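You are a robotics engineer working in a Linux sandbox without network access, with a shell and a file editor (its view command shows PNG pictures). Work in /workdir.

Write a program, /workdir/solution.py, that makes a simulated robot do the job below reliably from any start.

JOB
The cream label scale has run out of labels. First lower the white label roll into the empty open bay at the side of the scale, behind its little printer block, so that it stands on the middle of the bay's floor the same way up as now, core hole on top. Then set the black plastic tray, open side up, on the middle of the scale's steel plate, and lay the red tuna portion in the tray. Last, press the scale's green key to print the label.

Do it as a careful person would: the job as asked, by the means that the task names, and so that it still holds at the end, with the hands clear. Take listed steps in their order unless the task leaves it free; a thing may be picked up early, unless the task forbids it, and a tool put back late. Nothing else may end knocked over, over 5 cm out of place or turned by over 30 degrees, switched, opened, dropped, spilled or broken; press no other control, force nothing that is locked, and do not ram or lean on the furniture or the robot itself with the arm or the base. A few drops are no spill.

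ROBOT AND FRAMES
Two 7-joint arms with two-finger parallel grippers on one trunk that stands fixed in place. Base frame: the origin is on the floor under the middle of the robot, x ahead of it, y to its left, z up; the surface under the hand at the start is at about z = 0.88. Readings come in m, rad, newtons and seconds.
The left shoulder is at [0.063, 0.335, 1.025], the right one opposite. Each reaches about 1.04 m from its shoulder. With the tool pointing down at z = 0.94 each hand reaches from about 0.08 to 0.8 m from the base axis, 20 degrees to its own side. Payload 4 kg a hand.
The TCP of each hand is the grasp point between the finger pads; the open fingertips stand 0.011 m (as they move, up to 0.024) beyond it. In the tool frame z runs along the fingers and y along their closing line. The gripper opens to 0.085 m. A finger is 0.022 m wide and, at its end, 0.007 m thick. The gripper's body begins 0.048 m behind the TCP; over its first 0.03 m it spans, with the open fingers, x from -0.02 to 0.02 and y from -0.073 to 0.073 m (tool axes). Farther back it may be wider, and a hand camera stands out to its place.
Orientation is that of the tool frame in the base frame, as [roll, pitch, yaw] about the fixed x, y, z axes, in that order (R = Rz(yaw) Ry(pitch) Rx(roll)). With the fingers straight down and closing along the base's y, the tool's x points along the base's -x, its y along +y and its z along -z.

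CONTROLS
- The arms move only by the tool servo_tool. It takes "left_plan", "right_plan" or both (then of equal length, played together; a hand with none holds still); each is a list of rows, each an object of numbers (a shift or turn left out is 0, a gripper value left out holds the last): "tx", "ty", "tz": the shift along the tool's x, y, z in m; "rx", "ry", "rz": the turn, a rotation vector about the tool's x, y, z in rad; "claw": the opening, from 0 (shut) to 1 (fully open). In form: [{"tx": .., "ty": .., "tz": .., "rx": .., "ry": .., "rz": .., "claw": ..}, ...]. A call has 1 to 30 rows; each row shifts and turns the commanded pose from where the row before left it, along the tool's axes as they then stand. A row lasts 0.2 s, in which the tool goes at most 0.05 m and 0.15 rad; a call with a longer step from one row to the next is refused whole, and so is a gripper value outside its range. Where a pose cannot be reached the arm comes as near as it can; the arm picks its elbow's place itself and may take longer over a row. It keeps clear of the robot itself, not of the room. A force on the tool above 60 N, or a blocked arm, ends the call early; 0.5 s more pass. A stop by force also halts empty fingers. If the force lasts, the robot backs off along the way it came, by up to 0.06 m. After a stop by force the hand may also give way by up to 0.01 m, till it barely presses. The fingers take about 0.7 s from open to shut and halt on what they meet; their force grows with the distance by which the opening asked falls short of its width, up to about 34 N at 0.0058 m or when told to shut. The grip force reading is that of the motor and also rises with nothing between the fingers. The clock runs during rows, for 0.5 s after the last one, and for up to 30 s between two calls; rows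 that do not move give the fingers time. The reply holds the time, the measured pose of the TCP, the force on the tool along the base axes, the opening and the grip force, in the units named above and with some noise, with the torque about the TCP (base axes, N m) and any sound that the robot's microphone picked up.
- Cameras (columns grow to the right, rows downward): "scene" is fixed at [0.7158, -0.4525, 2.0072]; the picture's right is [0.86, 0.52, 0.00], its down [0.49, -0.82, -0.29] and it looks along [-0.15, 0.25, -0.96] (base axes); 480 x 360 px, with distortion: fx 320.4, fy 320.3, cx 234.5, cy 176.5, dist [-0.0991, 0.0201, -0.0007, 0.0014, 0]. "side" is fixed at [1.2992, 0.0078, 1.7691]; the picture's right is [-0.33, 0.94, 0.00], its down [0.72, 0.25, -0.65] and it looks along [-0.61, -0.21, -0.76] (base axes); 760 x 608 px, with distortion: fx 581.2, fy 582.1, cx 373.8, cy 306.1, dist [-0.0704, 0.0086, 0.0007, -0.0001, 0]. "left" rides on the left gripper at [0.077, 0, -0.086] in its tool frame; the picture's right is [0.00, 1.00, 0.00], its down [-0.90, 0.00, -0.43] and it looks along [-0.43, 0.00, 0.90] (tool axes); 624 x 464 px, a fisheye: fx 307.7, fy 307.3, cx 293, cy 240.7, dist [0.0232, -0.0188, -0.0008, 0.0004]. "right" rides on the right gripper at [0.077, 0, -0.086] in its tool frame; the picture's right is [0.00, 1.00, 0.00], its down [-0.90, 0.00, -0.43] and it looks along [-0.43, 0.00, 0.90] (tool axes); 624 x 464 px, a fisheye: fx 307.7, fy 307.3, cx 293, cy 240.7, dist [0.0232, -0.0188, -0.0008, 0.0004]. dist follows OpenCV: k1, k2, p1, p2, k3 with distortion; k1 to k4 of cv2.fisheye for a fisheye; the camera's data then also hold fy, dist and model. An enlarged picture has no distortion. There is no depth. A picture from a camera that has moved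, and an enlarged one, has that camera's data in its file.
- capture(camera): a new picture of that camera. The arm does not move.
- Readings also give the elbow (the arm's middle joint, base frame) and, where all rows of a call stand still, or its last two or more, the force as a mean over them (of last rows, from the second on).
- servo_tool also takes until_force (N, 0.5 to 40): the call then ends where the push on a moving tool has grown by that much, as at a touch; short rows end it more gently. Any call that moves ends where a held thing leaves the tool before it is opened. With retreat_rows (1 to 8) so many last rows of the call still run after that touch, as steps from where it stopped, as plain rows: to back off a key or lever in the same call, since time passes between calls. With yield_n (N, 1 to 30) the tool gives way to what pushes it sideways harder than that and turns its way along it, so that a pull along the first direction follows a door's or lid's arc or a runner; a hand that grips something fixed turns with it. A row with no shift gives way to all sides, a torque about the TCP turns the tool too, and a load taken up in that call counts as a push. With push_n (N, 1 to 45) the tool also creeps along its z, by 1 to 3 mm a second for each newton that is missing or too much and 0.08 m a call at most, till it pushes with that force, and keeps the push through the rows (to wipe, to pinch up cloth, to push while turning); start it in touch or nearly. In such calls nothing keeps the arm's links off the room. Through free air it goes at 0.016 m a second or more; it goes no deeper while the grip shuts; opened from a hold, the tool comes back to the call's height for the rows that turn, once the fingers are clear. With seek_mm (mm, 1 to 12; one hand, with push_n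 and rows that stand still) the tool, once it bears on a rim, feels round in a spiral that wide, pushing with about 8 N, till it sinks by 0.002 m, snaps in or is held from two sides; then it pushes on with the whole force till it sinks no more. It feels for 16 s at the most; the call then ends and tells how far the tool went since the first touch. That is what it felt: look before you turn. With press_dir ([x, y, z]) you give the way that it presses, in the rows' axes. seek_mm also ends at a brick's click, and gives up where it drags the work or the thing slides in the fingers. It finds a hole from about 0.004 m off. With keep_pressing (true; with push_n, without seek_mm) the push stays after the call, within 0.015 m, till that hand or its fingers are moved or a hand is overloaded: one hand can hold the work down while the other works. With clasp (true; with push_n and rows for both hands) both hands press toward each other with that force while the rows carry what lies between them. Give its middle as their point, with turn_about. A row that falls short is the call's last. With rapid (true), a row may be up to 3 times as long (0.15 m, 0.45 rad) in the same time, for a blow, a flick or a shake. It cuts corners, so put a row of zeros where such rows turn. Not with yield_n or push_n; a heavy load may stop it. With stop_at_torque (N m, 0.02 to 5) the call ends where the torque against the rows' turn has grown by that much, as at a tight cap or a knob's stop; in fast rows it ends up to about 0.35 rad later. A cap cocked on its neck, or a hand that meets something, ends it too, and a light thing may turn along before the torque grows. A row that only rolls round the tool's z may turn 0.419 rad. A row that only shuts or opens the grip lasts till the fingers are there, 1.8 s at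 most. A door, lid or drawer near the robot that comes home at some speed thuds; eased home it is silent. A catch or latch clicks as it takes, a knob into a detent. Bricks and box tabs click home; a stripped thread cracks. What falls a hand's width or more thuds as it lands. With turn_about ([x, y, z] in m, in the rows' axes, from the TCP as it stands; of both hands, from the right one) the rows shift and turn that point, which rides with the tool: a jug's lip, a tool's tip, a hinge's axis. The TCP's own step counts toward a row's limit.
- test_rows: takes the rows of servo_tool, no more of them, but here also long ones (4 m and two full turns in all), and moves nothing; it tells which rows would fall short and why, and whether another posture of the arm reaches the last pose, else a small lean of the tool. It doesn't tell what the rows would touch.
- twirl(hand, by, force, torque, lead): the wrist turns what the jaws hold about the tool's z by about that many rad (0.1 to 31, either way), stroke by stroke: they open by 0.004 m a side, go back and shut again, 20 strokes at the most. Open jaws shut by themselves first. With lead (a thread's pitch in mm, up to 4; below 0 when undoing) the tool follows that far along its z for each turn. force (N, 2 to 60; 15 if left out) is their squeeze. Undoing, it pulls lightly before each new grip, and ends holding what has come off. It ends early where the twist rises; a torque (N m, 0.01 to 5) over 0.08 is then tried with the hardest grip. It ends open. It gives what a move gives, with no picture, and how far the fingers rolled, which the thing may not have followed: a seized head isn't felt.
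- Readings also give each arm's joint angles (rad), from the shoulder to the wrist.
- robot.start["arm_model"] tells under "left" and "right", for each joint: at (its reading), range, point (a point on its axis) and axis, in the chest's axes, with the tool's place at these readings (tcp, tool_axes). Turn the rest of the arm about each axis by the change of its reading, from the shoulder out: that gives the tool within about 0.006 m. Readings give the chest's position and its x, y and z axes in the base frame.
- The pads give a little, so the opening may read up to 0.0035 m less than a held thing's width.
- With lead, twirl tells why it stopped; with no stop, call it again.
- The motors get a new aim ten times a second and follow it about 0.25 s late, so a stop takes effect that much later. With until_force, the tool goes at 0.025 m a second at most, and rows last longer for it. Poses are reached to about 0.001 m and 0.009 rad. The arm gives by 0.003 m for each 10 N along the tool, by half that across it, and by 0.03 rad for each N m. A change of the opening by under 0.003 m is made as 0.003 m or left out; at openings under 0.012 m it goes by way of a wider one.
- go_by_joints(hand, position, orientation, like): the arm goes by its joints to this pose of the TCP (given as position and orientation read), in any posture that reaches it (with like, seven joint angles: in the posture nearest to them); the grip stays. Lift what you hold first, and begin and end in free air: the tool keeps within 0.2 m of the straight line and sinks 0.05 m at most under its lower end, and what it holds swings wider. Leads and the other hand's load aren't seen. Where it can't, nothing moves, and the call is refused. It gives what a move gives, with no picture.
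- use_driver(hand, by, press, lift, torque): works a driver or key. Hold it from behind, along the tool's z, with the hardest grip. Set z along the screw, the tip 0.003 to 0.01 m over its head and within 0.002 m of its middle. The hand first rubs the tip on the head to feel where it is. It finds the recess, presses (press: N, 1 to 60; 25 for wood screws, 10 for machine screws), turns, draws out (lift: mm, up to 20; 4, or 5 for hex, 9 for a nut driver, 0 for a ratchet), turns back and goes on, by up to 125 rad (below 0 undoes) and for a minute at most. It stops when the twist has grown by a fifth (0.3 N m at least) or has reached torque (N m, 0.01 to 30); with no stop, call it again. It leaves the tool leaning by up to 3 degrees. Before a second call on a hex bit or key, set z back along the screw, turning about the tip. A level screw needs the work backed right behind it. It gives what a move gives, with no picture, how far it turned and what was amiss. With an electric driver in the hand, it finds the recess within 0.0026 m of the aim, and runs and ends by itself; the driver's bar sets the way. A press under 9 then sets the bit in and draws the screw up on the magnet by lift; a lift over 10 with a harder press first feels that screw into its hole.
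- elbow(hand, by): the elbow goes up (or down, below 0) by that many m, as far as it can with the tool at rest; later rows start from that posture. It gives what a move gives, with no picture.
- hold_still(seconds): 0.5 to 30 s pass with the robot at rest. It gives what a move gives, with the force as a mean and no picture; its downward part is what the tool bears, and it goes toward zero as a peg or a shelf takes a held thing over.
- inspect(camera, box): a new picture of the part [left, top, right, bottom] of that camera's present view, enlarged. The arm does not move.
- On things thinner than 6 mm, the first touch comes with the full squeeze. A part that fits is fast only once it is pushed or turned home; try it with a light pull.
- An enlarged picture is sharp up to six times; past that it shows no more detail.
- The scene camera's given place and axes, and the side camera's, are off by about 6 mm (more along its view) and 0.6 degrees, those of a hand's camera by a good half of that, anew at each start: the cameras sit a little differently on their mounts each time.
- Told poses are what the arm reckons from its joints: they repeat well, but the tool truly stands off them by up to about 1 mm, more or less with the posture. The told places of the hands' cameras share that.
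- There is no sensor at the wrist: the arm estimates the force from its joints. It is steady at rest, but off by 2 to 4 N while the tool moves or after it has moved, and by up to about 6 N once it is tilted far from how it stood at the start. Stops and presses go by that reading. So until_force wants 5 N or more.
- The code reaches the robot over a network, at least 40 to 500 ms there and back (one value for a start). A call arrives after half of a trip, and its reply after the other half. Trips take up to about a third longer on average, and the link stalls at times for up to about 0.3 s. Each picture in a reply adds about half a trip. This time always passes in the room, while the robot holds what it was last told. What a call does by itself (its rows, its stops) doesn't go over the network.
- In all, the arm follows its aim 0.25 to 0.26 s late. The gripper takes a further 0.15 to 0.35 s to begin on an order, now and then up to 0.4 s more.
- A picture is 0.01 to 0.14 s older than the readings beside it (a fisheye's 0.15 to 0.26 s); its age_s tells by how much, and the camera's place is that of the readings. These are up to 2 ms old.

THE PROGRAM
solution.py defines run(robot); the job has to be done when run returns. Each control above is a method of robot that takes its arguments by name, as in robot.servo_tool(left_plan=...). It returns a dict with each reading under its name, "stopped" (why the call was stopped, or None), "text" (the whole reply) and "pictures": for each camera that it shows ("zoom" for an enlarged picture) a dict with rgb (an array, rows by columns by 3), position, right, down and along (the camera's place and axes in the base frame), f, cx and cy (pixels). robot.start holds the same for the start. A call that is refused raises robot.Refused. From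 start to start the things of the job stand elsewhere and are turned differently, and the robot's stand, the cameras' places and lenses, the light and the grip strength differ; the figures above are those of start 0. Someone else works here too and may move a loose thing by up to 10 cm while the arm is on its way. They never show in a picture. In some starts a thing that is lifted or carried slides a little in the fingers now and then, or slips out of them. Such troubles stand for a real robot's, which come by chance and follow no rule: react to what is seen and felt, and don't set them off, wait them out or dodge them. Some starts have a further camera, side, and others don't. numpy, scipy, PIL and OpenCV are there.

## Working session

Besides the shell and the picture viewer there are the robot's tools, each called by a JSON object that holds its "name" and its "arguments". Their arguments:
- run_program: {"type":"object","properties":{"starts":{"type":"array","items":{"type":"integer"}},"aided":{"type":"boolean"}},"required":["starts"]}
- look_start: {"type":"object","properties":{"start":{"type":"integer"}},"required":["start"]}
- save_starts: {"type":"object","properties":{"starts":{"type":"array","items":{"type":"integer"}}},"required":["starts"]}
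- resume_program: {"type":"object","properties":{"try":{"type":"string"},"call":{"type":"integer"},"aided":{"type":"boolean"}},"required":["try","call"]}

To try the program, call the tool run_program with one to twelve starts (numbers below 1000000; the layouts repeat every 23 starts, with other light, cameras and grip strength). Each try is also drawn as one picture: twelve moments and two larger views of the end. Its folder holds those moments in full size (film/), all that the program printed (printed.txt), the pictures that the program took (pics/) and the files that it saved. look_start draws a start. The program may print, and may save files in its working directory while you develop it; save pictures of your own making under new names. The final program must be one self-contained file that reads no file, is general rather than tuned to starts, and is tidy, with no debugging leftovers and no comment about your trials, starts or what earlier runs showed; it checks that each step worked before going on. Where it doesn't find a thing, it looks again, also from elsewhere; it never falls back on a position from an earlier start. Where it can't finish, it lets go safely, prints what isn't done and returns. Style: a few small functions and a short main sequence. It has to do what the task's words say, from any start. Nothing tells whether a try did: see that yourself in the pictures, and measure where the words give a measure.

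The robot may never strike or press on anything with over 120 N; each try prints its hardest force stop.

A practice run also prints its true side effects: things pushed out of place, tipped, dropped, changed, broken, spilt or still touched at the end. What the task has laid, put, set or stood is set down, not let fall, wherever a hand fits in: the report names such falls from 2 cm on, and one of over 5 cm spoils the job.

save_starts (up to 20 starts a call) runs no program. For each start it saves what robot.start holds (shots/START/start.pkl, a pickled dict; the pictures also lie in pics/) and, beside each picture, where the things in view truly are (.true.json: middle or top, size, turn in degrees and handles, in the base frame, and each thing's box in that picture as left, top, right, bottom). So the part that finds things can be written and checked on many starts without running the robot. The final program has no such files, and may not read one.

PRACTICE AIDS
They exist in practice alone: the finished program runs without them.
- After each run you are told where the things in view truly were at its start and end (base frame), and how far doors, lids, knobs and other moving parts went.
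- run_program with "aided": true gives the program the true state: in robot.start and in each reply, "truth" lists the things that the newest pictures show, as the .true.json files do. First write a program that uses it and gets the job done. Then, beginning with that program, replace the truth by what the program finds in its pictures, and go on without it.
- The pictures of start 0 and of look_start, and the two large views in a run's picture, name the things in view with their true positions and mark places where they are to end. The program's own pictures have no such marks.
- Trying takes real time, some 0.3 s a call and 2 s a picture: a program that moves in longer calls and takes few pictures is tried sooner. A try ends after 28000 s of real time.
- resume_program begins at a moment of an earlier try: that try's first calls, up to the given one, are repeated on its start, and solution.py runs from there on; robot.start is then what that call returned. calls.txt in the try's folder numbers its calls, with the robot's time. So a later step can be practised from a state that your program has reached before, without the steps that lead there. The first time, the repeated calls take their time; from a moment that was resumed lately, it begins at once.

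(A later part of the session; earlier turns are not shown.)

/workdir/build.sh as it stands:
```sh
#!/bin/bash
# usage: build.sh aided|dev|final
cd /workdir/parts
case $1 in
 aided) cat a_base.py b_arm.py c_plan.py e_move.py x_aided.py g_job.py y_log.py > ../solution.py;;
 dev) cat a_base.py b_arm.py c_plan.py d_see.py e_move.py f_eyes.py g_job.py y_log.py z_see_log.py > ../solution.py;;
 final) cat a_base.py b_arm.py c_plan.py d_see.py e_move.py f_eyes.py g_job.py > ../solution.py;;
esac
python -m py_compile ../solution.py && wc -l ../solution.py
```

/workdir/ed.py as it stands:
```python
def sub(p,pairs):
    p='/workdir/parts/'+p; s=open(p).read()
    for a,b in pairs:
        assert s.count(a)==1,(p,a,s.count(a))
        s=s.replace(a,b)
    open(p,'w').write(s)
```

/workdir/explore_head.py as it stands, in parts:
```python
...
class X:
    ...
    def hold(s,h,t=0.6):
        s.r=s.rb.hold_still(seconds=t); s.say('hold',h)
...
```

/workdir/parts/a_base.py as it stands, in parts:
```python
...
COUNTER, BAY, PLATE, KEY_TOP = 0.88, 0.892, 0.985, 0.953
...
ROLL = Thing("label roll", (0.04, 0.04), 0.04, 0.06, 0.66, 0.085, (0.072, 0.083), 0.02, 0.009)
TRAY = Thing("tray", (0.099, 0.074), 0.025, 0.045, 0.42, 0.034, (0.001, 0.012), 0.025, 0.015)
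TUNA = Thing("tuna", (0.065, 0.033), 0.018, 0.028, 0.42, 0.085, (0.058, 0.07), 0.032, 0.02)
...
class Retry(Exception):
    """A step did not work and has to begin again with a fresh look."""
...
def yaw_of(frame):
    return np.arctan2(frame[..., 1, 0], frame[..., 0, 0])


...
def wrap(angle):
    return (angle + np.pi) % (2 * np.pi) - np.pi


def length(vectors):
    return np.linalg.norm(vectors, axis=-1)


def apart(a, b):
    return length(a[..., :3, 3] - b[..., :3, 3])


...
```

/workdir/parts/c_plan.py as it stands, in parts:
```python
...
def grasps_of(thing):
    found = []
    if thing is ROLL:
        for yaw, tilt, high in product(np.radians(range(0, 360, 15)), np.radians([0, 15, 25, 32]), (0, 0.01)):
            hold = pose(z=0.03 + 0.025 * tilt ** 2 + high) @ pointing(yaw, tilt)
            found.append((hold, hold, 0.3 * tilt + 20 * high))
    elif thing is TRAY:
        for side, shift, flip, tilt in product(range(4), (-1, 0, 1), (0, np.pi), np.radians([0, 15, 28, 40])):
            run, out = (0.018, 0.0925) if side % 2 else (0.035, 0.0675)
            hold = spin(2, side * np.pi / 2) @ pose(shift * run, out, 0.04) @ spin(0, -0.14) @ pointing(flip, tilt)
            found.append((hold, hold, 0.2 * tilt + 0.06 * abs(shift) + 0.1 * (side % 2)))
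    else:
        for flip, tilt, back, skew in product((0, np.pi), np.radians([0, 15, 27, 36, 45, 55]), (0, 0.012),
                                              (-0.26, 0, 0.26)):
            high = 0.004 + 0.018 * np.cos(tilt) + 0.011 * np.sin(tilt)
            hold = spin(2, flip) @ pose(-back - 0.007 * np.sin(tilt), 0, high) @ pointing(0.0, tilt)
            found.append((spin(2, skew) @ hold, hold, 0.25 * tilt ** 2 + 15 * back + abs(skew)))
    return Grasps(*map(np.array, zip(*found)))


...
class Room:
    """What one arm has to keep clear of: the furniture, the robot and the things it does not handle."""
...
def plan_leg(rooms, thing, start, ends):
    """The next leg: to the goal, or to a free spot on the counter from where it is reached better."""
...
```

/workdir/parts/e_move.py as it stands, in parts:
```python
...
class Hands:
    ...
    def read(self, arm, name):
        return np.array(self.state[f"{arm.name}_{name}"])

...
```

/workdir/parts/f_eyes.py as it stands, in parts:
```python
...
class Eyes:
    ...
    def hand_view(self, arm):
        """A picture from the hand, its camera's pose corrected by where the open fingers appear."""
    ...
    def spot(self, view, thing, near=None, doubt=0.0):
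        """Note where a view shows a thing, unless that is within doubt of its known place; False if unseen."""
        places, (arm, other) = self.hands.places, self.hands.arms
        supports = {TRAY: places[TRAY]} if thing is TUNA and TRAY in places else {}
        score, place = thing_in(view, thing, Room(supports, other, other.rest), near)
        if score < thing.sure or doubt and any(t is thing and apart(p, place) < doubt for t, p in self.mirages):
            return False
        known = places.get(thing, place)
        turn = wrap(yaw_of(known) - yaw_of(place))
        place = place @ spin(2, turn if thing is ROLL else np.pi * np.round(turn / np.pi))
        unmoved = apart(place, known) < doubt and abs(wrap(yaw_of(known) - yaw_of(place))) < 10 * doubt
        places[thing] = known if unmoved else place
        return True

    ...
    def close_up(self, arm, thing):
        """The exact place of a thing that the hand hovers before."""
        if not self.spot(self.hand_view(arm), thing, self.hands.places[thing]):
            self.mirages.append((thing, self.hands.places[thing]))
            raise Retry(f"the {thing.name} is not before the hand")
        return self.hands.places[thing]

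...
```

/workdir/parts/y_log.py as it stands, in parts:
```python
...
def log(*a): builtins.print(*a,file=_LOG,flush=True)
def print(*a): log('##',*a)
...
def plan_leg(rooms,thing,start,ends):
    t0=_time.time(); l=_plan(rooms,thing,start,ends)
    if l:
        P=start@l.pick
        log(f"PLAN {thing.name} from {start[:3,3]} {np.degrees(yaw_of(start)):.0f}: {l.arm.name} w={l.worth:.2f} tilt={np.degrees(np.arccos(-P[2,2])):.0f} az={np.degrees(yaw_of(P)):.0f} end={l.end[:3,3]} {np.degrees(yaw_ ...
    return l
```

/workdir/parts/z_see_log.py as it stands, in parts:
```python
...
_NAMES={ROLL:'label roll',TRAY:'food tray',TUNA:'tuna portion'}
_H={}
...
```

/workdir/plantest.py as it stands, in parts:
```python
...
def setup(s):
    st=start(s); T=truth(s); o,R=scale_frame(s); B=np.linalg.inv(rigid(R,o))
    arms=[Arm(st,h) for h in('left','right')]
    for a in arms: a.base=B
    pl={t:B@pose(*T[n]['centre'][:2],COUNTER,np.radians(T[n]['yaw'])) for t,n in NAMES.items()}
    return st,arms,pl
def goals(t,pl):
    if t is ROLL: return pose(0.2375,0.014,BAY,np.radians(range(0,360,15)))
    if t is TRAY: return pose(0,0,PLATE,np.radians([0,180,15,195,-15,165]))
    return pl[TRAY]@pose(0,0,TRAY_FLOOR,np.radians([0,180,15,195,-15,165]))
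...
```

```bash
cd /workdir && for s in 0 6 72; do echo "== $s"; grep -E "^(##|PLAN|SLIDE)" runs/022_start$s/log.txt | cut -c1-130 | awk '/^SLIDE/{ $1=""; sub(/label roll|tray|tuna/,""); gsub(/ +/," "); gsub(/true/,""); printf "%s |", $0; next} {print "\n" $0}' | grep -v '^$'; done
```

```text
== 0
PLAN label roll from [0.377 0.163 0.88 ] -3: right w=0.38 tilt=32 az=42 end=[0.42 0.02 0.88] -15 via=[] q=[-0.2  0.7 -0.6  1.2  0.
 -4  [-0. -0. -0.] tilt 0 | -4  [-0. -0. -0.] tilt 0 | -4  [-0. -1. -0.] tilt 0 | 23  [ 3. 2. -21.] tilt 0 |
## Looking again: the label roll has slipped.
PLAN label roll from [0.4  0.09 0.88] -11: right w=0.95 tilt=0 az=34 end=[0.237 0.014 0.892] -15 via=[] q=[-0.3  0.4 -1.   1.6  0.
 1  [ 0. 0. -0.] tilt 0 | 1  [-0. 0. 0.] tilt 0 | 1  [ 1. 0. -1.] tilt 0 | 1  [0. 1. 0.] tilt 0 | 1  [ 1. -0. -0.] tilt 1 | 1  [0. 0. 0.] tilt 0 |
PLAN tray from [ 0.463 -0.168  0.88 ] 165: left w=0.93 tilt=8 az=165 end=[ 0.45 -0.2   0.88] 90 via=[] q=[0.7 0.5 0.  1.2 0.1 1.3 
 2  [-1. -1. 0.] tilt 1 | 3  [ 0. -1. 1.] tilt 1 | 35  [ 0. -0. 0.] tilt 0 |
## Looking again: the tray has slipped.
PLAN tray from [ 0.461 -0.178  0.88 ] 145: left w=0.95 tilt=8 az=-35 end=[ 0.45 -0.2   0.88] 90 via=[] q=[ 0.6  0.5  0.   1.3  0.1
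 -1  [ 0. -1. 1.] tilt 1 | 1  [-0. -1. 1.] tilt 0 | -1  [-0. -0. 1.] tilt 0 | 2  [-1. -1. -2.] tilt 0 | 1  [-1. -1. -2.] tilt 0 | 1  [-1. -0. -1.] tilt 0 |
PLAN tray from [ 0.448 -0.201  0.88 ] 91: right w=0.54 tilt=41 az=-83 end=[0.    0.    0.985] 15 via=[(0.43, -0.125), (0.19, -0.12
 -2  [-0. -1. 1.] tilt 0 | -2  [-1. -1. -0.] tilt 0 |
## Looking again: stopped in row 7 (right hand): the held thing left the tool; the commanded pose is now the measured one.
PLAN tray from [ 0.42  -0.133  0.88 ] 82: right w=0.35 tilt=29 az=-103 end=[0.    0.    0.985] -15 via=[(0.19, -0.12)] q=[-0.4  0.
 1  [ 1. -1. -0.] tilt 0 | 6  [ 1. -1. -1.] tilt 0 | 6  [ 0. -0. 0.] tilt 1 | 2  [-0. -1. -0.] tilt 0 | 6  [-1. -0. -1.] tilt 1 | 5  [-1. 0. 0.] tilt 0 | 1  [-1. -0. 0.] tilt 0 |
PLAN tuna from [ 0.227 -0.382  0.88 ] 156: left w=0.46 tilt=55 az=171 end=[ 0.44 -0.08  0.88] 150 via=[(0.44, -0.37)] q=[ 0.3  1. 
 -1  [-1. 1. -1.] tilt 0 | -1  [-0. 0. -1.] tilt 1 | -1  [-1. 1. -1.] tilt 0 | -1  [-1. 1. -1.] tilt 1 | -1  [-1. 1. -1.] tilt 1 | -1  [-0. 1. -1.] tilt 0 |
PLAN tuna from [ 0.438 -0.078  0.88 ] 136: right w=0.42 tilt=27 az=-44 end=[0.002 0.003 0.988] 0 via=[(0.19, -0.12)] q=[-0.4  0.8 
 14  [-1. 2. -0.] tilt 0 | 14  [-1. 2. -1.] tilt 0 | 14  [-0. 2. -1.] tilt 0 | 13  [-1. 2. -1.] tilt 0 | 14  [ 2. 1. -1.] tilt 0 | 14  [ 1. 1. -0.] tilt 0 | 13  [ 2. -0. -1.] tilt 0 | 12  [ 2. -1. -1.] tilt 1 |
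## Done: the roll, the tray and the tuna are in place and the green key has clicked.
== 6
PLAN label roll from [0.407 0.127 0.88 ] -18: right w=0.95 tilt=nan az=-33 end=[0.237 0.014 0.892] -15 via=[] q=[-0.3  0.4 -1.   1
 0  [-0. 0. -1.] tilt 0 | 20  [ 2. -1. -20.] tilt 0 |
## Looking again: the label roll has slipped.
PLAN label roll from [0.407 0.122 0.88 ] -18: right w=0.95 tilt=0 az=-33 end=[0.237 0.014 0.892] -15 via=[] q=[-0.2  0.4 -1.   1.6
 0  [ 1. 1. -1.] tilt 0 | 0  [ 1. 0. -1.] tilt 0 | 0  [ 1. 0. -2.] tilt 0 | 0  [ 1. 0. -1.] tilt 1 | 0  [ 0. 0. -1.] tilt 0 | 5  [ 1. 0. -6.] tilt 1 |
PLAN tray from [ 0.425 -0.25   0.88 ] 121: right w=0.31 tilt=41 az=-52 end=[0.    0.    0.985] 15 via=[] q=[-0.1  0.9 -1.2  1.5  0
 -2  [-0. 1. 0.] tilt 1 | -1  [-1. 1. 0.] tilt 1 | -2  [-1. 0. 0.] tilt 1 | -2  [-0. 2. 1.] tilt 1 | 3  [-0. 2. -6.] tilt 3 | 10  [ -1. 2. -13.] tilt 7 | 10  [ -1. 2. -13.] tilt 6 |
PLAN tuna from [ 0.505 -0.618  0.88 ] 95: left w=0.39 tilt=36 az=-99 end=[0.42 0.02 0.88] -60 via=[] q=[-0.1  0.9 -0.5  0.9  1.   
 11  [-1. -3. -3.] tilt 1 |
## Looking again: stopped in row 2 (left hand): the held thing left the tool; the commanded pose is now the measured one.
PLAN tuna from [ 0.501 -0.62   0.88 ] 95: left w=0.31 tilt=36 az=-100 end=[0.42 0.02 0.88] -60 via=[] q=[-0.1  0.9 -0.5  0.8  1.  
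 10  [-1. -3. -3.] tilt 1 |
## Looking again: stopped in row 2 (left hand): the held thing left the tool; the commanded pose is now the measured one.
PLAN tuna from [ 0.501 -0.628  0.88 ] 86: left w=0.47 tilt=36 az=-109 end=[0.42 0.02 0.88] -60 via=[] q=[-0.2  0.9 -0.5  0.9  0.9 
 10  [-1. -3. -3.] tilt 1 |
## Looking again: stopped in row 2 (left hand): the held thing left the tool; the commanded pose is now the measured one.
PLAN tuna from [ 0.505 -0.633  0.88 ] 77: left w=0.64 tilt=36 az=-103 end=[0.42 0.02 0.88] -60 via=[] q=[ 0.4  1.   1.   0.9 -0.7 
 13  [ 0. -0. -1.] tilt 0 | 14  [ 0. 1. -1.] tilt 0 | 15  [-0. -0. -1.] tilt 0 | 14  [-1. -0. -1.] tilt 0 | 15  [-0. -0. -1.] tilt 0 | 16  [-0. -0. -1.] tilt 0 |
PLAN tuna from [0.419 0.019 0.88 ] -61: right w=0.40 tilt=36 az=-61 end=[-0.001  0.004  0.988] -165 via=[] q=[-0.8  0.8 -1.4  1.9 
 13  [ 0. -1. -1.] tilt 0 | 12  [-0. -1. -0.] tilt 0 | 12  [ 0. -0. -0.] tilt 0 | 13  [-0. -0. -1.] tilt 0 | 13  [-1. -1. -0.] tilt 0 | 14  [-0. -0. -0.] tilt 0 | 15  [-0. 1. -2.] tilt 1 | 15  [ 0. 0. -2.] tilt 2 |
## Done: the roll, the tray and the tuna are in place and the green key has clicked.
== 72
PLAN label roll from [ 0.397 -0.15   0.88 ] 36: left w=0.98 tilt=nan az=51 end=[0.237 0.014 0.892] 15 via=[(0.41, 0.02)] q=[-0.2  
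 0  [-0. 0. -1.] tilt 0 | 0  [-1. -0. -1.] tilt 0 | 13  [ -8. -7. -20.] tilt 0 |
## Looking again: the label roll has slipped.
PLAN label roll from [ 0.403 -0.062  0.88 ] 30: left w=0.99 tilt=1 az=45 end=[0.237 0.014 0.892] 15 via=[] q=[-0.   0.2  0.   1.8 
 1  [ 0. 1. -1.] tilt 0 | 20  [ 1. 0. -20.] tilt 0 |
## Looking again: the label roll has slipped.
PLAN label roll from [ 0.396 -0.069  0.88 ] 31: left w=0.99 tilt=0 az=46 end=[0.237 0.014 0.892] 15 via=[] q=[-0.   0.2  0.   1.8 
 0  [ 0. 0. -1.] tilt 0 | 0  [ 1. 0. -1.] tilt 0 | 0  [ 1. 0. -1.] tilt 0 | 0  [ 1. 1. -0.] tilt 0 | 0  [ 1. 0. -1.] tilt 1 | 0  [ 0. 1. -1.] tilt 0 |
PLAN tray from [ 0.284 -0.468  0.88 ] 131: left w=0.74 tilt=29 az=-45 end=[0.    0.    0.985] 0 via=[(0.44, -0.37), (0.19, -0.12)]
 -1  [-0. -1. 1.] tilt 0 | -1  [ 1. -1. 1.] tilt 0 | -2  [-1. -1. 1.] tilt 0 | -1  [-1. -0. 1.] tilt 1 | -2  [-0. 0. 1.] tilt 0 | -2  [0. 1. 1.] tilt 0 | -2  [0. 0. 1.] tilt 0 |
PLAN tuna from [ 0.538 -0.566  0.88 ] 80: left w=0.79 tilt=36 az=-100 end=[0.001 0.001 0.988] 0 via=[(0.19, -0.12)] q=[-1.8  0.4 -
 12  [ 1. -0. -1.] tilt 0 | 12  [ 1. -1. -1.] tilt 0 | 13  [ 0. -1. -1.] tilt 0 | 12  [-1. -1. -1.] tilt 0 | 12  [-1. -1. -1.] tilt 0 | 13  [-1. -0. -2.] tilt 0 | 13  [-0. -0. -1.] tilt 0 |
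## Done: the roll, the tray and the tuna are in place and the green key has clicked.
```

```bash
cd /workdir && cat > seestats.py <<'EOF'
import sys,glob,pickle,numpy as np
rows={}
for f in sorted(sum([glob.glob(f'runs/{r}_*/see.pkl') for r in sys.argv[1:]],[])):
    logs=[l for l in open(f.replace('see.pkl','log.txt')) if l.startswith('SEE')]
    for d,l in zip(pickle.load(open(f,'rb')),logs):
        if d['true'] is None: print('  no truth',f[5:-8],d['call'],l.strip()[:90]); continue
        e=np.linalg.norm(d['found'][:2,3]-d['true'][:2,3])*1000; cam=l.split()[1]
        rows.setdefault((cam,d['thing']),[]).append((d['score'],e))
        sure=0.66 if 'roll' in d['thing'] else 0.42
        if e>(6 if cam=='fisheye' else 14) or d['score']<sure+0.04: print(f[5:-8],d['call'],l.strip()[4:120])
for k,r in sorted(rows.items()):
    r=np.array(r); print(k,len(r),'score',np.percentile(r[:,0],[0,10,50]).round(2),'err',np.percentile(r[:,1],[50,90,100]).round(1))
EOF
python seestats.py 022
```

```text
022_start6 148 radial tray 0.52 [ 0.008 -0.021  0.985] 15 err [  6.6 -23.5   0.5   0. ] tilt 0
022_start6 230 radial tray 0.52 [ 0.008 -0.021  0.985] 17 err [  6.8 -23.5   0.5   1.7] tilt 0
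('fisheye', 'label roll') 26 score [0.77 0.78 0.8 ] err [0.6 1.2 1.5]
('fisheye', 'tray') 25 score [0.47 0.51 0.59] err [1.2 3.2 3.9]
('fisheye', 'tuna') 30 score [0.63 0.65 0.72] err [1.3 2.1 2.8]
('radial', 'label roll') 42 score [0.8  0.81 0.82] err [2.1 4.1 5.5]
('radial', 'tray') 42 score [0.51 0.52 0.62] err [ 3.2 12.8 24.4]
('radial', 'tuna') 42 score [0.51 0.56 0.69] err [4.4 7.7 8.8]
```

```bash
cd /workdir && n=$(grep -n "^PLAN tuna" runs/022_start6/log.txt | head -1 | cut -d: -f1); sed -n "$n,+62p" runs/022_start6/log.txt | grep -v -E "hold_still|capture|HAND|go_by" | sed -E 's/ q \[[^]]*\]//' | cut -c1-210
```

```text
PLAN tuna from [ 0.505 -0.618  0.88 ] 95: left w=0.39 tilt=36 az=-99 end=[0.42 0.02 0.88] -60 via=[] q=[-0.1  0.9 -0.5  0.9  1.   1.1 -1.1] 7.6s
SEE fisheye tuna 0.73 [ 0.501 -0.619  0.88 ] 95 err [ 0.9 -0.6 -0.   0.3] tilt 0
131 t=225 servo l 2  [ 0.509 -0.566  0.974] F [ 1.4 -0.3  0.8] gap 0.0851 0.1 dq=0.00 arm_clear=0.139  
SEE fisheye tuna 0.73 [ 0.501 -0.62   0.88 ] 95 err [ 0.7 -1.  -0.   0.4] tilt 0
134 t=229 servo l 3  [ 0.507 -0.587  0.945] F [-0.3  0.7  1.4] gap 0.0851 0.1 dq=0.01 arm_clear=0.110  
135 t=232 servo l 11 7 [ 0.502 -0.615  0.905] F [0.1 0.8 1.2] gap 0.0851 0.0 dq=0.01 arm_clear=0.071  
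136 t=234 servo l 3  [ 0.502 -0.615  0.909] F [0.6 0.1 3.5] gap 0.0611 15.1 dq=0.00 arm_clear=0.073  
SLIDE tuna 11 true [-1. -3. -3.] tilt 1
139 t=236 servo l 2  [ 0.5   -0.615  0.932] F [ 0.4 -1.9  1.1] gap 0.0573 0.0 dq=0.01 arm_clear=0.097 stopped in row 2 (left hand): the held thing left the tool; the commanded p 
140 t=238 servo l 3  [ 0.5   -0.615  0.932] F [-0.3 -0.3  0.8] gap 0.0851 0.2 dq=0.01 arm_clear=0.097  
141 t=241 servo l 9 12 [ 0.505 -0.592  0.965] F [ 1.4 -0.2 -0.4] gap 0.0851 0.1 dq=0.01 arm_clear=0.131  
142 t=242 servo l 3  [ 0.51  -0.558  1.013] F [-0.5  2.   0.9] gap 0.0851 0.0 dq=0.01 arm_clear=0.178  
143 t=243 servo l 3  [ 0.51  -0.558  1.013] F [-0.4  2.   0.8] gap 0.0851 0.1 dq=0.00 arm_clear=0.178  
## Looking again: stopped in row 2 (left hand): the held thing left the tool; the commanded pose is now the measured one.
SEE radial label roll 0.81 [0.239 0.016 0.892] -3 err [-0.4  2.   0. ] tilt 0
SEE radial tray 0.52 [ 0.008 -0.021  0.985] 15 err [  6.6 -23.5   0.5   0. ] tilt 0
SEE radial tuna 0.71 [ 0.505 -0.626  0.88 ] 86 err [ 4.6  0.2 -0.   0.9] tilt 0
PLAN tuna from [ 0.501 -0.62   0.88 ] 95: left w=0.31 tilt=36 az=-100 end=[0.42 0.02 0.88] -60 via=[] q=[-0.1  0.9 -0.5  0.8  1.   1.1 -1. ] 7.5s
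SEE fisheye tuna 0.73 [ 0.501 -0.627  0.88 ] 86 err [ 1.  -0.2 -0.   1.3] tilt 0
155 t=271 servo l 3  [ 0.517 -0.576  0.973] F [0.1 0.1 0.9] gap 0.0851 0.1 dq=0.01 arm_clear=0.139  
SEE fisheye tuna 0.73 [ 0.501 -0.628  0.88 ] 86 err [ 1.5 -0.4 -0.   1.1] tilt 0
158 t=274 servo l 3  [ 0.512 -0.596  0.945] F [-0.9  1.4 -1. ] gap 0.0851 0.1 dq=0.01 arm_clear=0.110  
159 t=278 servo l 11 7 [ 0.502 -0.623  0.905] F [1.6 2.7 0.6] gap 0.0851 0.1 dq=0.01 arm_clear=0.070  
160 t=279 servo l 3  [ 0.502 -0.623  0.909] F [2.6 1.5 2.6] gap 0.0611 13.9 dq=0.00 arm_clear=0.073  
SLIDE tuna 10 true [-1. -3. -3.] tilt 1
163 t=282 servo l 2  [ 0.503 -0.624  0.933] F [ 1.9 -1.1 -0.5] gap 0.0573 0.0 dq=0.01 arm_clear=0.097 stopped in row 2 (left hand): the held thing left the tool; the commanded p 
164 t=284 servo l 3  [ 0.503 -0.624  0.933] F [ 1.9 -1.  -0.5] gap 0.0851 0.1 dq=0.00 arm_clear=0.097  
165 t=287 servo l 9 12 [ 0.511 -0.602  0.965] F [0.2 1.  1. ] gap 0.0851 0.1 dq=0.01 arm_clear=0.130  
166 t=288 servo l 3  [ 0.523 -0.569  1.014] F [-1.1  2.1  0.1] gap 0.0851 0.0 dq=0.01 arm_clear=0.179  
167 t=289 servo l 3  [ 0.523 -0.569  1.014] F [-1.   2.1  0.1] gap 0.0851 0.1 dq=0.00 arm_clear=0.179  
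## Looking again: stopped in row 2 (left hand): the held thing left the tool; the commanded pose is now the measured one.
```

```bash
cd /workdir && cat > closings.py <<'EOF'
import sys,glob,re,numpy as np
for f in sorted(sum([glob.glob(f'runs/{r}_*/log.txt') for r in sys.argv[1:]],[])):
    L=open(f).read().split('\n'); plan=None; prev=None; out=None
    for l in L:
        if l.startswith('PLAN'):
            if out: print(out)
            out=None; plan=l if 'tuna' in l else None; prev=None
        if not plan: continue
        if l.startswith('SEE fisheye tuna') and not out: yaw=float(re.search(r'\] (-?\d+)',l).group(1))
        m=re.search(r'servo . \d+ \d* ?\[([^\]]*)\] F \[([^\]]*)\] gap ([\d.]+) ([\d.]+)',l)
        if m:
            p=np.array(m.group(1).split(),float); gap=float(m.group(3)); fo=float(m.group(4))
            if out is None and gap<0.068 and prev is not None:
                t=re.search(r'\] (-?\d+): (\w+) w=(\S+) tilt=(\S+) az=(\S+)',plan)
                skew=(float(t.group(5))-float(t.group(1))+90)%180-90
                out=f"{f[5:-8]} {t.group(2)[0]} w={t.group(3)} tilt={t.group(4)} skew={skew:.0f} z={prev[2]:.3f} d={((p-prev)*1000).round()} gap {gap} {fo}:"
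            elif out and gap<0.068: out+=f" {fo:.0f}"+(' LEFT' if 'left the tool' in l else '')
            prev=p
    if out: print(out)
EOF
python closings.py 019 020 021 022
```

```text
019_start9 l w=0.75 tilt=36 skew=0 z=0.905 d=[0. 0. 1.] gap 0.0595 13.7: 13 13 14 13 14 33 34 33 33 33
020_start0 l w=0.33 tilt=55 skew=15 z=0.902 d=[-1.  0.  2.] gap 0.0611 15.2: 9 8 8 8 8
020_start0 r w=0.54 tilt=27 skew=0 z=0.906 d=[0. 0. 0.] gap 0.0592 7.0: 7 7 7 6 6 7 28 27 24 27 27
020_start1 l w=0.80 tilt=27 skew=0 z=0.905 d=[0. 1. 2.] gap 0.0608 10.0: 9 8 9 9 10
020_start1 r w=0.46 tilt=27 skew=0 z=0.905 d=[-1.  0.  1.] gap 0.0608 9.5: 8 9 9 9 9 9 23 23 21 23 23
021_start2 l w=0.98 tilt=15 skew=0 z=0.903 d=[0. 0. 2.] gap 0.0619 8.9: 4 4 3 4 4 5
021_start2 r w=0.29 tilt=36 skew=0 z=0.904 d=[0. 0. 1.] gap 0.0616 8.6: 8 9 8 8 9 16 17 13 16 17
021_start3 l w=0.79 tilt=36 skew=0 z=0.904 d=[0. 1. 1.] gap 0.0608 11.9: 12 10 11 7 7 8 19 20 28 20 20
021_start49 l w=0.79 tilt=36 skew=0 z=0.906 d=[0. 1. 1.] gap 0.0611 10.2: 11 11 11 10 11 17 17 12 17 17
021_start6 l w=0.42 tilt=36 skew=-15 z=0.905 d=[0. 0. 4.] gap 0.0611 14.8: 0 LEFT
022_start0 l w=0.46 tilt=55 skew=15 z=0.903 d=[1. 0. 1.] gap 0.0611 15.4: 15 15 15 15 15 15
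022_start0 r w=0.42 tilt=27 skew=0 z=0.905 d=[0. 0. 0.] gap 0.0595 6.6: 6 6 6 6 6 6 6 6 20 20 24 19 20
022_start3 l w=0.64 tilt=36 skew=0 z=0.905 d=[0. 1. 0.] gap 0.0608 11.5: 11 11 10 10 10 9 9 9 29 30 29 29 29
022_start49 l w=0.79 tilt=36 skew=0 z=0.905 d=[0. 0. 0.] gap 0.0611 11.0: 11 11 11 11 11 11 11 17 16 12 17 17
022_start6 l w=0.39 tilt=36 skew=-14 z=0.905 d=[0. 0. 4.] gap 0.0611 15.1: 0 LEFT
022_start6 l w=0.31 tilt=36 skew=-15 z=0.905 d=[0. 0. 4.] gap 0.0611 13.9: 0 LEFT
022_start6 l w=0.47 tilt=36 skew=-15 z=0.905 d=[ 0. -1.  4.] gap 0.0611 14.9: 0 LEFT
022_start6 l w=0.64 tilt=36 skew=0 z=0.905 d=[-1.  1.  1.] gap 0.0608 11.7: 12 12 12 12 11 12
022_start6 r w=0.40 tilt=36 skew=0 z=0.905 d=[0. 0. 1.] gap 0.0608 11.3: 12 12 11 11 11 12 12 12 28 28 34 28 28
022_start72 l w=0.79 tilt=36 skew=0 z=0.906 d=[-1.  1.  0.] gap 0.0605 11.9: 12 12 12 12 12 12 12 32 32 33 32 31
022_start9 l w=0.75 tilt=36 skew=0 z=0.906 d=[0. 0. 0.] gap 0.0601 13.6: 13 13 13 13 13 13 33 33 33 34 33
```

```bash
cd /workdir && python - <<'EOF'
from ed import sub
sub('c_plan.py',[("(-0.26, 0, 0.26)):","(-0.26, -0.13, 0, 0.13, 0.26)):"),("15 * back + abs(skew)))","15 * back + 6 * skew ** 2))")])
sub('f_eyes.py',[('''        if not self.spot(self.hand_view(arm), thing, self.hands.places[thing]):
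            self.mirages.append((thing, self.hands.places[thing]))
            raise Retry(f"the {thing.name} is not before the hand")
''','''        believed = self.hands.places[thing]
        seen = self.spot(self.hand_view(arm), thing, believed)
        if not seen or apart(believed, self.hands.places[thing]) > 0.02:
            self.mirages.append((thing, believed))
        if not seen:
            raise Retry(f"the {thing.name} is not before the hand")
'''),
("any(t is thing and apart(p, place) < doubt for","any(t is thing and apart(p, place) < 0.015 for"),
("        places[thing] = known if unmoved else place","        places[thing] = known if unmoved and thing in self.hands.set_down else place")])
sub('y_log.py',[("np.arccos(-P[2,2])","np.arccos(min(-P[2,2],1))")])
open('parts/z_see_log.py','a').write('''_slide_in=slide_in; _SL=[]
def slide_in(view,thing,tool,hold):
    r=_slide_in(view,thing,tool,hold); h=_H['h']; t={t['name']:t for t in h.state.get('truth',[])}.get(_NAMES[thing])
    _SL.append(dict(call=h.ncall,thing=thing.name,camera=view.camera,tool=tool,hold=hold,slide=r,truth=t,base=h.arms[0].base)); _pk.dump(_SL,open('slide.pkl','wb')); return r
''')
EOF
./build.sh dev
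cat > tunaplan.py <<'EOF'
from plantest import *
for s in map(int,sys.argv[1:]):
    st,arms,pl=setup(s); pl[ROLL]=goals(ROLL,pl)[0]; pl[TRAY]=goals(TRAY,pl)[0]; t=TUNA; out=f'{s}:'
    for k in range(3):
        rooms={a:Room({u:p for u,p in pl.items() if u is not t},b,b.rest) for a,b in(arms,arms[::-1])}
        l=plan_leg(rooms,t,pl[t],goals(t,pl))
        if not l: out+=' NONE'; break
        P=pl[t]@l.pick; out+=f" | {l.arm.name[0]} w={l.worth:.2f} tilt={np.degrees(np.arccos(min(-P[2,2],1))):.0f} skew={np.degrees(wrap(yaw_of(l.pick)-yaw_of(l.hold))):.0f} back={length(l.hold[:2,3])*1000:.0f}"
        pl[t]=l.end
        if l.end[2,3]>COUNTER: break
    print(out,flush=True)
EOF
(OMP_NUM_THREADS=1 python tunaplan.py $(seq 0 11) > /tmp/tp1.txt &  OMP_NUM_THREADS=1 python tunaplan.py $(seq 12 22) > /tmp/tp2.txt; wait); cat /tmp/tp1.txt /tmp/tp2.txt
```

```text
1059 ../solution.py
0: | l w=0.33 tilt=55 skew=15 back=6 | r w=0.61 tilt=27 skew=0 back=3
1: | l w=0.94 tilt=27 skew=0 back=3 | r w=0.62 tilt=36 skew=0 back=4
2: | l w=0.96 tilt=15 skew=0 back=2 | r w=0.52 tilt=36 skew=0 back=4
3: | l w=0.79 tilt=36 skew=0 back=4
4: | l w=0.59 tilt=36 skew=0 back=4
5: | l w=0.74 tilt=36 skew=0 back=4
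6: | l w=0.23 tilt=36 skew=-7 back=4 | r w=0.51 tilt=36 skew=0 back=4
7: | l w=0.83 tilt=45 skew=0 back=5 | r w=0.66 tilt=27 skew=0 back=3
8: | l w=0.92 tilt=27 skew=0 back=3 | r w=0.67 tilt=27 skew=0 back=3
9: | l w=0.75 tilt=36 skew=0 back=4
10: | l w=0.57 tilt=55 skew=0 back=6 | r w=0.65 tilt=27 skew=0 back=3
11: | l w=0.61 tilt=36 skew=-7 back=4
12: | l w=0.66 tilt=36 skew=0 back=4
13: | l w=0.45 tilt=36 skew=0 back=4
14: | l w=0.86 tilt=36 skew=0 back=4 | r w=0.52 tilt=36 skew=0 back=4
15: | l w=0.93 tilt=15 skew=0 back=2 | r w=0.52 tilt=36 skew=0 back=4
16: | l w=0.77 tilt=36 skew=0 back=4
17: | l w=0.85 tilt=36 skew=0 back=4
18: | l w=0.77 tilt=36 skew=0 back=4
19: | l w=0.13 tilt=55 skew=15 back=6 | r w=0.52 tilt=36 skew=0 back=4
20: | l w=0.23 tilt=45 skew=-7 back=5 | r w=0.52 tilt=36 skew=0 back=4
21: | l w=0.58 tilt=27 skew=0 back=3
22: | l w=0.42 tilt=36 skew=-7 back=16
```

{"name": "run_program", "arguments": {"starts": [19,20,22,11,13,10,7,4], "aided": true}}

```text
start 19: the program ran to its end; ended at 386 s after 235 calls; force stops 0; side effects: none; picture: runs/023_start19/film.png
truly, at the start (base frame, m): label roll middle [0.489, -0.145, 0.91], turned 5.0 degrees; label roll bay top [0.639, -0.2, 0.892], turned 135.0 degrees; food tray middle [0.564, 0.046, 0.902], turned -24.0 degrees; label scale plate top [0.813, -0.36, 0.985], turned 135.0 degrees; tuna portion middle [0.964, 0.065, 0.894], turned -50.0 degrees; label scale print key middle [0.88, -0.116, 0.946], slid to -0.0 (shut 0.0, open 0.005)
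truly, at the end (base frame, m): label roll middle [0.637, -0.204, 0.922], turned 5.0 degrees; label roll bay top [0.639, -0.2, 0.892], turned 135.0 degrees; food tray middle [0.815, -0.361, 1.007], turned -60.0 degrees; label scale plate top [0.813, -0.36, 0.985], turned 135.0 degrees; tuna portion middle [0.815, -0.363, 1.003], turned 136.0 degrees; label scale print key middle [0.88, -0.116, 0.946], slid to -0.0 (shut 0.0, open 0.005)
truly, parts that move: label scale print key slides from 0 (shut) to 5 (open) mm: -0 at the start, -0 to 4.6 on the way, -0 at the end; label scale tare key slides from 0 (shut) to 5 (open) mm: -0 at the start, -0 to -0 on the way, -0 at the end; label scale pan slides from -3 (shut) to 9 (open) mm: -0 at the start, -0 to 0.1 on the way, 0.1 at the end; label scale clam key slides from 0 (shut) to 5 (open) mm: -0 at the start, -0 to -0 on the way, -0 at the end; label scale salmon key slides from 0 (shut) to 5 (open) mm: -0 at the start, -0 to -0 on the way, -0 at the end; label scale bass key slides from 0 (shut) to 5 (open) mm: -0 at the start, -0 to -0 on the way, -0 at the end; label scale octopus key slides from 0 (shut) to 5 (open) mm: -0 at the start, -0 to -0 on the way, -0 at the end; label scale prawn key slides from 0 (shut) to 5 (open) mm: -0 at the start, -0 to -0 on the way, -0 at the end

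start 20: the program ran to its end; ended at 336 s after 194 calls; force stops 0; side effects: none; picture: runs/023_start20/film.png
truly, at the start (base frame, m): label roll middle [0.602, -0.011, 0.91], turned -65.0 degrees; label roll bay top [0.639, -0.2, 0.892], turned 135.0 degrees; food tray middle [0.668, 0.198, 0.902], turned -150.0 degrees; label scale plate top [0.813, -0.36, 0.985], turned 135.0 degrees; tuna portion middle [0.963, 0.208, 0.894], turned 19.0 degrees; label scale print key middle [0.88, -0.116, 0.946], slid to -0.0 (shut 0.0, open 0.005)
truly, at the end (base frame, m): label roll middle [0.635, -0.203, 0.922], turned -60.0 degrees; label roll bay top [0.639, -0.2, 0.892], turned 135.0 degrees; food tray middle [0.813, -0.357, 1.007], turned 120.0 degrees; label scale plate top [0.813, -0.36, 0.985], turned 135.0 degrees; tuna portion middle [0.812, -0.36, 1.003], turned -43.0 degrees; label scale print key middle [0.88, -0.116, 0.946], slid to -0.0 (shut 0.0, open 0.005)
truly, parts that move: label scale print key slides from 0 (shut) to 5 (open) mm: -0 at the start, -0 to 5 on the way, -0 at the end; label scale tare key slides from 0 (shut) to 5 (open) mm: -0 at the start, -0 to -0 on the way, -0 at the end; label scale pan slides from -3 (shut) to 9 (open) mm: -0 at the start, -0 to 0.1 on the way, 0.1 at the end; label scale clam key slides from 0 (shut) to 5 (open) mm: -0 at the start, -0 to -0 on the way, -0 at the end; label scale salmon key slides from 0 (shut) to 5 (open) mm: -0 at the start, -0 to -0 on the way, -0 at the end; label scale bass key slides from 0 (shut) to 5 (open) mm: -0 at the start, -0 to -0 on the way, -0 at the end; label scale octopus key slides from 0 (shut) to 5 (open) mm: -0 at the start, -0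 to -0 on the way, -0 at the end; label scale prawn key slides from 0 (shut) to 5 (open) mm: -0 at the start, -0 to -0 on the way, -0 at the end

start 22: the program ran to its end; ended at 245 s after 152 calls; force stops 0; side effects: none; picture: runs/023_start22/film.png
truly, at the start (base frame, m): label roll middle [0.338, 0.245, 0.91], turned -5.0 degrees; label roll bay top [0.643, 0.31, 0.892], turned 180.0 degrees; food tray middle [0.498, 0.697, 0.902], turned -84.0 degrees; label scale plate top [0.88, 0.32, 0.985], turned 180.0 degrees; tuna portion middle [0.695, 0.763, 0.894], turned -85.0 degrees; label scale print key middle [0.755, 0.54, 0.946], slid to -0.0 (shut 0.0, open 0.005)
truly, at the end (base frame, m): label roll middle [0.64, 0.306, 0.922], turned -51.0 degrees; label roll bay top [0.643, 0.31, 0.892], turned 180.0 degrees; food tray middle [0.878, 0.32, 1.007], turned 180.0 degrees; label scale plate top [0.88, 0.32, 0.985], turned 180.0 degrees; tuna portion middle [0.876, 0.322, 1.003], turned -173.0 degrees; label scale print key middle [0.755, 0.54, 0.946], slid to -0.0 (shut 0.0, open 0.005)
truly, parts that move: label scale print key slides from 0 (shut) to 5 (open) mm: -0 at the start, -0 to 4.6 on the way, -0 at the end; label scale tare key slides from 0 (shut) to 5 (open) mm: -0 at the start, -0 to -0 on the way, -0 at the end; label scale salmon key slides from 0 (shut) to 5 (open) mm: -0 at the start, -0 to -0 on the way, -0 at the end; label scale clam key slides from 0 (shut) to 5 (open) mm: -0 at the start, -0 to -0 on the way, -0 at the end; label scale pan slides from -3 (shut) to 9 (open) mm: -0 at the start, -0 to 0.2 on the way, 0.1 at the end; label scale octopus key slides from 0 (shut) to 5 (open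) mm: -0 at the start, -0 to -0 on the way, -0 at the end; label scale bass key slides from 0 (shut) to 5 (open) mm: -0 at the start, -0 to -0 on the way, -0 at the end; label scale prawn key slides from 0 (shut) to 5 (open) mm: -0 at the start, -0 to -0 on the way, -0 at the end

start 11: the program ran to its end; ended at 291 s after 150 calls; force stops 0; side effects: none; picture: runs/023_start11/film.png
truly, at the start (base frame, m): label roll middle [0.456, 0.224, 0.91], turned -38.0 degrees; label roll bay top [0.593, 0.31, 0.892], turned 180.0 degrees; food tray middle [0.418, 0.393, 0.902], turned -175.0 degrees; label scale plate top [0.83, 0.32, 0.985], turned 180.0 degrees; tuna portion middle [0.431, 0.699, 0.894], turned -121.0 degrees; label scale print key middle [0.705, 0.54, 0.946], slid to -0.0 (shut 0.0, open 0.005)
truly, at the end (base frame, m): label roll middle [0.593, 0.308, 0.922], turned -43.0 degrees; label roll bay top [0.593, 0.31, 0.892], turned 180.0 degrees; food tray middle [0.831, 0.323, 1.007], turned -165.0 degrees; label scale plate top [0.83, 0.32, 0.985], turned 180.0 degrees; tuna portion middle [0.833, 0.323, 1.003], turned -173.0 degrees; label scale print key middle [0.705, 0.54, 0.946], slid to -0.0 (shut 0.0, open 0.005)
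truly, parts that move: label scale print key slides from 0 (shut) to 5 (open) mm: -0 at the start, -0 to 5 on the way, -0 at the end; label scale tare key slides from 0 (shut) to 5 (open) mm: -0 at the start, -0 to -0 on the way, -0 at the end; label scale clam key slides from 0 (shut) to 5 (open) mm: -0 at the start, -0 to -0 on the way, -0 at the end; label scale salmon key slides from 0 (shut) to 5 (open) mm: -0 at the start, -0 to -0 on the way, -0 at the end; label scale pan slides from -3 (shut) to 9 (open) mm: -0 at the start, -0 to 0.2 on the way, 0.1 at the end; label scale bass key slides from 0 (shut) to 5 (open) mm: -0 at the start, -0 to -0 on the way, -0 at the end; label scale octopus key slides from 0 (shut) to 5 (open) mm: -0 at the start, -0 to -0 on the way, -0 at the end; label scale prawn key slides from 0 (shut) to 5 (open) mm: -0 at the start, -0 to -0 on the way, -0 at the end

start 13: the program ran to its end; ended at 301 s after 183 calls; force stops 0; side effects: none; picture: runs/023_start13/film.png
truly, at the start (base frame, m): label roll middle [0.346, 0.21, 0.91], turned -93.0 degrees; label roll bay top [0.643, 0.36, 0.892], turned 180.0 degrees; food tray middle [0.378, 0.494, 0.902], turned -11.0 degrees; label scale plate top [0.88, 0.37, 0.985], turned 180.0 degrees; tuna portion middle [0.642, 0.802, 0.894], turned 87.0 degrees; label scale print key middle [0.755, 0.59, 0.946], slid to -0.0 (shut 0.0, open 0.005)
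truly, at the end (base frame, m): label roll middle [0.642, 0.356, 0.922], turned -79.0 degrees; label roll bay top [0.643, 0.36, 0.892], turned 180.0 degrees; food tray middle [0.878, 0.368, 1.007], turned 15.0 degrees; label scale plate top [0.88, 0.37, 0.985], turned 180.0 degrees; tuna portion middle [0.876, 0.369, 1.003], turned 11.0 degrees; label scale print key middle [0.755, 0.59, 0.946], slid to -0.0 (shut 0.0, open 0.005)
truly, parts that move: label scale print key slides from 0 (shut) to 5 (open) mm: -0 at the start, -0 to 5 on the way, -0 at the end; label scale tare key slides from 0 (shut) to 5 (open) mm: -0 at the start, -0 to -0 on the way, -0 at the end; label scale pan slides from -3 (shut) to 9 (open) mm: -0 at the start, -0 to 0.2 on the way, 0.1 at the end; label scale clam key slides from 0 (shut) to 5 (open) mm: -0 at the start, -0 to -0 on the way, -0 at the end; label scale salmon key slides from 0 (shut) to 5 (open) mm: -0 at the start, -0 to -0 on the way, -0 at the end; label scale bass key slides from 0 (shut) to 5 (open) mm: -0 at the start, -0 to -0 on the way, -0 at the end; label scale octopus key slides from 0 (shut) to 5 (open) mm: -0 at the start, -0 to -0 on the way, -0 at the end; label scale prawn key slides from 0 (shut) to 5 (open) mm: -0 at the start, -0 to -0 on the way, -0 at the end

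start 10: the program ran to its end; ended at 394 s after 234 calls; force stops 0; side effects: none; picture: runs/023_start10/film.png
truly, at the start (base frame, m): label roll middle [0.622, 0.104, 0.91], turned 28.0 degrees; label roll bay top [0.603, -0.235, 0.892], turned 135.0 degrees; food tray middle [0.832, 0.168, 0.902], turned -156.0 degrees; label scale plate top [0.778, -0.396, 0.985], turned 135.0 degrees; tuna portion middle [0.928, 0.344, 0.894], turned 152.0 degrees; label scale print key middle [0.845, -0.152, 0.946], slid to -0.0 (shut 0.0, open 0.005)
truly, at the end (base frame, m): label roll middle [0.598, -0.237, 0.922], turned 31.0 degrees; label roll bay top [0.603, -0.235, 0.892], turned 135.0 degrees; food tray middle [0.776, -0.394, 1.007], turned 150.0 degrees; label scale plate top [0.778, -0.396, 0.985], turned 135.0 degrees; tuna portion middle [0.776, -0.395, 1.003], turned -39.0 degrees; label scale print key middle [0.845, -0.152, 0.946], slid to -0.0 (shut 0.0, open 0.005)
truly, parts that move: label scale print key slides from 0 (shut) to 5 (open) mm: -0 at the start, -0 to 5 on the way, -0 at the end; label scale tare key slides from 0 (shut) to 5 (open) mm: -0 at the start, -0 to -0 on the way, -0 at the end; label scale clam key slides from 0 (shut) to 5 (open) mm: -0 at the start, -0 to -0 on the way, -0 at the end; label scale salmon key slides from 0 (shut) to 5 (open) mm: -0 at the start, -0 to -0 on the way, -0 at the end; label scale pan slides from -3 (shut) to 9 (open) mm: -0 at the start, -0 to 0.3 on the way, 0.1 at the end; label scale bass key slides from 0 (shut) to 5 (open) mm: -0 at the start, -0 to -0 on the way, -0 at the end; label scale octopus key slides from 0 (shut) to 5 (open) mm: -0 at the start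, -0 to -0 on the way, -0 at the end; label scale prawn key slides from 0 (shut) to 5 (open) mm: -0 at the start, -0 to -0 on the way, -0 at the end

start 7: the program ran to its end; ended at 379 s after 217 calls; force stops 0; side effects: none; picture: runs/023_start7/film.png
truly, at the start (base frame, m): label roll middle [0.33, -0.078, 0.91], turned 55.0 degrees; label roll bay top [0.603, -0.235, 0.892], turned 135.0 degrees; food tray middle [0.664, 0.142, 0.902], turned -134.0 degrees; label scale plate top [0.778, -0.396, 0.985], turned 135.0 degrees; tuna portion middle [0.891, 0.165, 0.894], turned 25.0 degrees; label scale print key middle [0.845, -0.152, 0.946], slid to -0.0 (shut 0.0, open 0.005)
truly, at the end (base frame, m): label roll middle [0.601, -0.236, 0.922], turned 90.0 degrees; label roll bay top [0.603, -0.235, 0.892], turned 135.0 degrees; food tray middle [0.778, -0.393, 1.007], turned 150.0 degrees; label scale plate top [0.778, -0.396, 0.985], turned 135.0 degrees; tuna portion middle [0.78, -0.394, 1.003], turned 148.0 degrees; label scale print key middle [0.845, -0.152, 0.946], slid to -0.0 (shut 0.0, open 0.005)
truly, parts that move: label scale print key slides from 0 (shut) to 5 (open) mm: -0 at the start, -0 to 5 on the way, -0 at the end; label scale tare key slides from 0 (shut) to 5 (open) mm: -0 at the start, -0 to -0 on the way, -0 at the end; label scale pan slides from -3 (shut) to 9 (open) mm: -0 at the start, -0 to 0.3 on the way, 0.1 at the end; label scale clam key slides from 0 (shut) to 5 (open) mm: -0 at the start, -0 to -0 on the way, -0 at the end; label scale salmon key slides from 0 (shut) to 5 (open) mm: -0 at the start, -0 to -0 on the way, -0 at the end; label scale bass key slides from 0 (shut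) to 5 (open) mm: -0 at the start, -0 to -0 on the way, -0 at the end; label scale octopus key slides from 0 (shut) to 5 (open) mm: -0 at the start, -0 to -0 on the way, -0 at the end; label scale prawn key slides from 0 (shut) to 5 (open) mm: -0 at the start, -0 to -0 on the way, -0 at the end

start 4: the program ran to its end; ended at 335 s after 172 calls; force stops 0; side effects: none; picture: runs/023_start4/film.png
truly, at the start (base frame, m): label roll middle [0.361, 0.343, 0.91], turned 146.0 degrees; label roll bay top [0.593, 0.26, 0.892], turned 180.0 degrees; food tray middle [0.538, 0.54, 0.902], turned 103.0 degrees; label scale plate top [0.83, 0.27, 0.985], turned 180.0 degrees; tuna portion middle [0.612, 0.881, 0.894], turned 84.0 degrees; label scale print key middle [0.705, 0.49, 0.946], slid to -0.0 (shut 0.0, open 0.005)
truly, at the end (base frame, m): label roll middle [0.593, 0.257, 0.922], turned 139.0 degrees; label roll bay top [0.593, 0.26, 0.892], turned 180.0 degrees; food tray middle [0.829, 0.269, 1.007], turned 0.0 degrees; label scale plate top [0.83, 0.27, 0.985], turned 180.0 degrees; tuna portion middle [0.832, 0.27, 1.003], turned -2.0 degrees; label scale print key middle [0.705, 0.49, 0.946], slid to -0.0 (shut 0.0, open 0.005)
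truly, parts that move: label scale print key slides from 0 (shut) to 5 (open) mm: -0 at the start, -0 to 5 on the way, -0 at the end; label scale tare key slides from 0 (shut) to 5 (open) mm: -0 at the start, -0 to -0 on the way, -0 at the end; label scale clam key slides from 0 (shut) to 5 (open) mm: -0 at the start, -0 to -0 on the way, -0 at the end; label scale salmon key slides from 0 (shut) to 5 (open) mm: -0 at the start, -0 to -0 on the way, -0 at the end; label scale pan slides from -3 (shut) to 9 (open) mm: -0 at the start, -0 to 0.2 on the way, 0.1 at the end; label scale bass key slides from 0 (shut) to 5 (open) mm: -0 at the start, -0 to -0 on the way, -0 at the end; label scale octopus key slides from 0 (shut) to 5 (open) mm: -0 at the start, -0 to -0 on the way, -0 at the end; label scale prawn key slides from 0 (shut) to 5 (open) mm: -0 at the start, -0 to -0 on the way, -0 at the end
```

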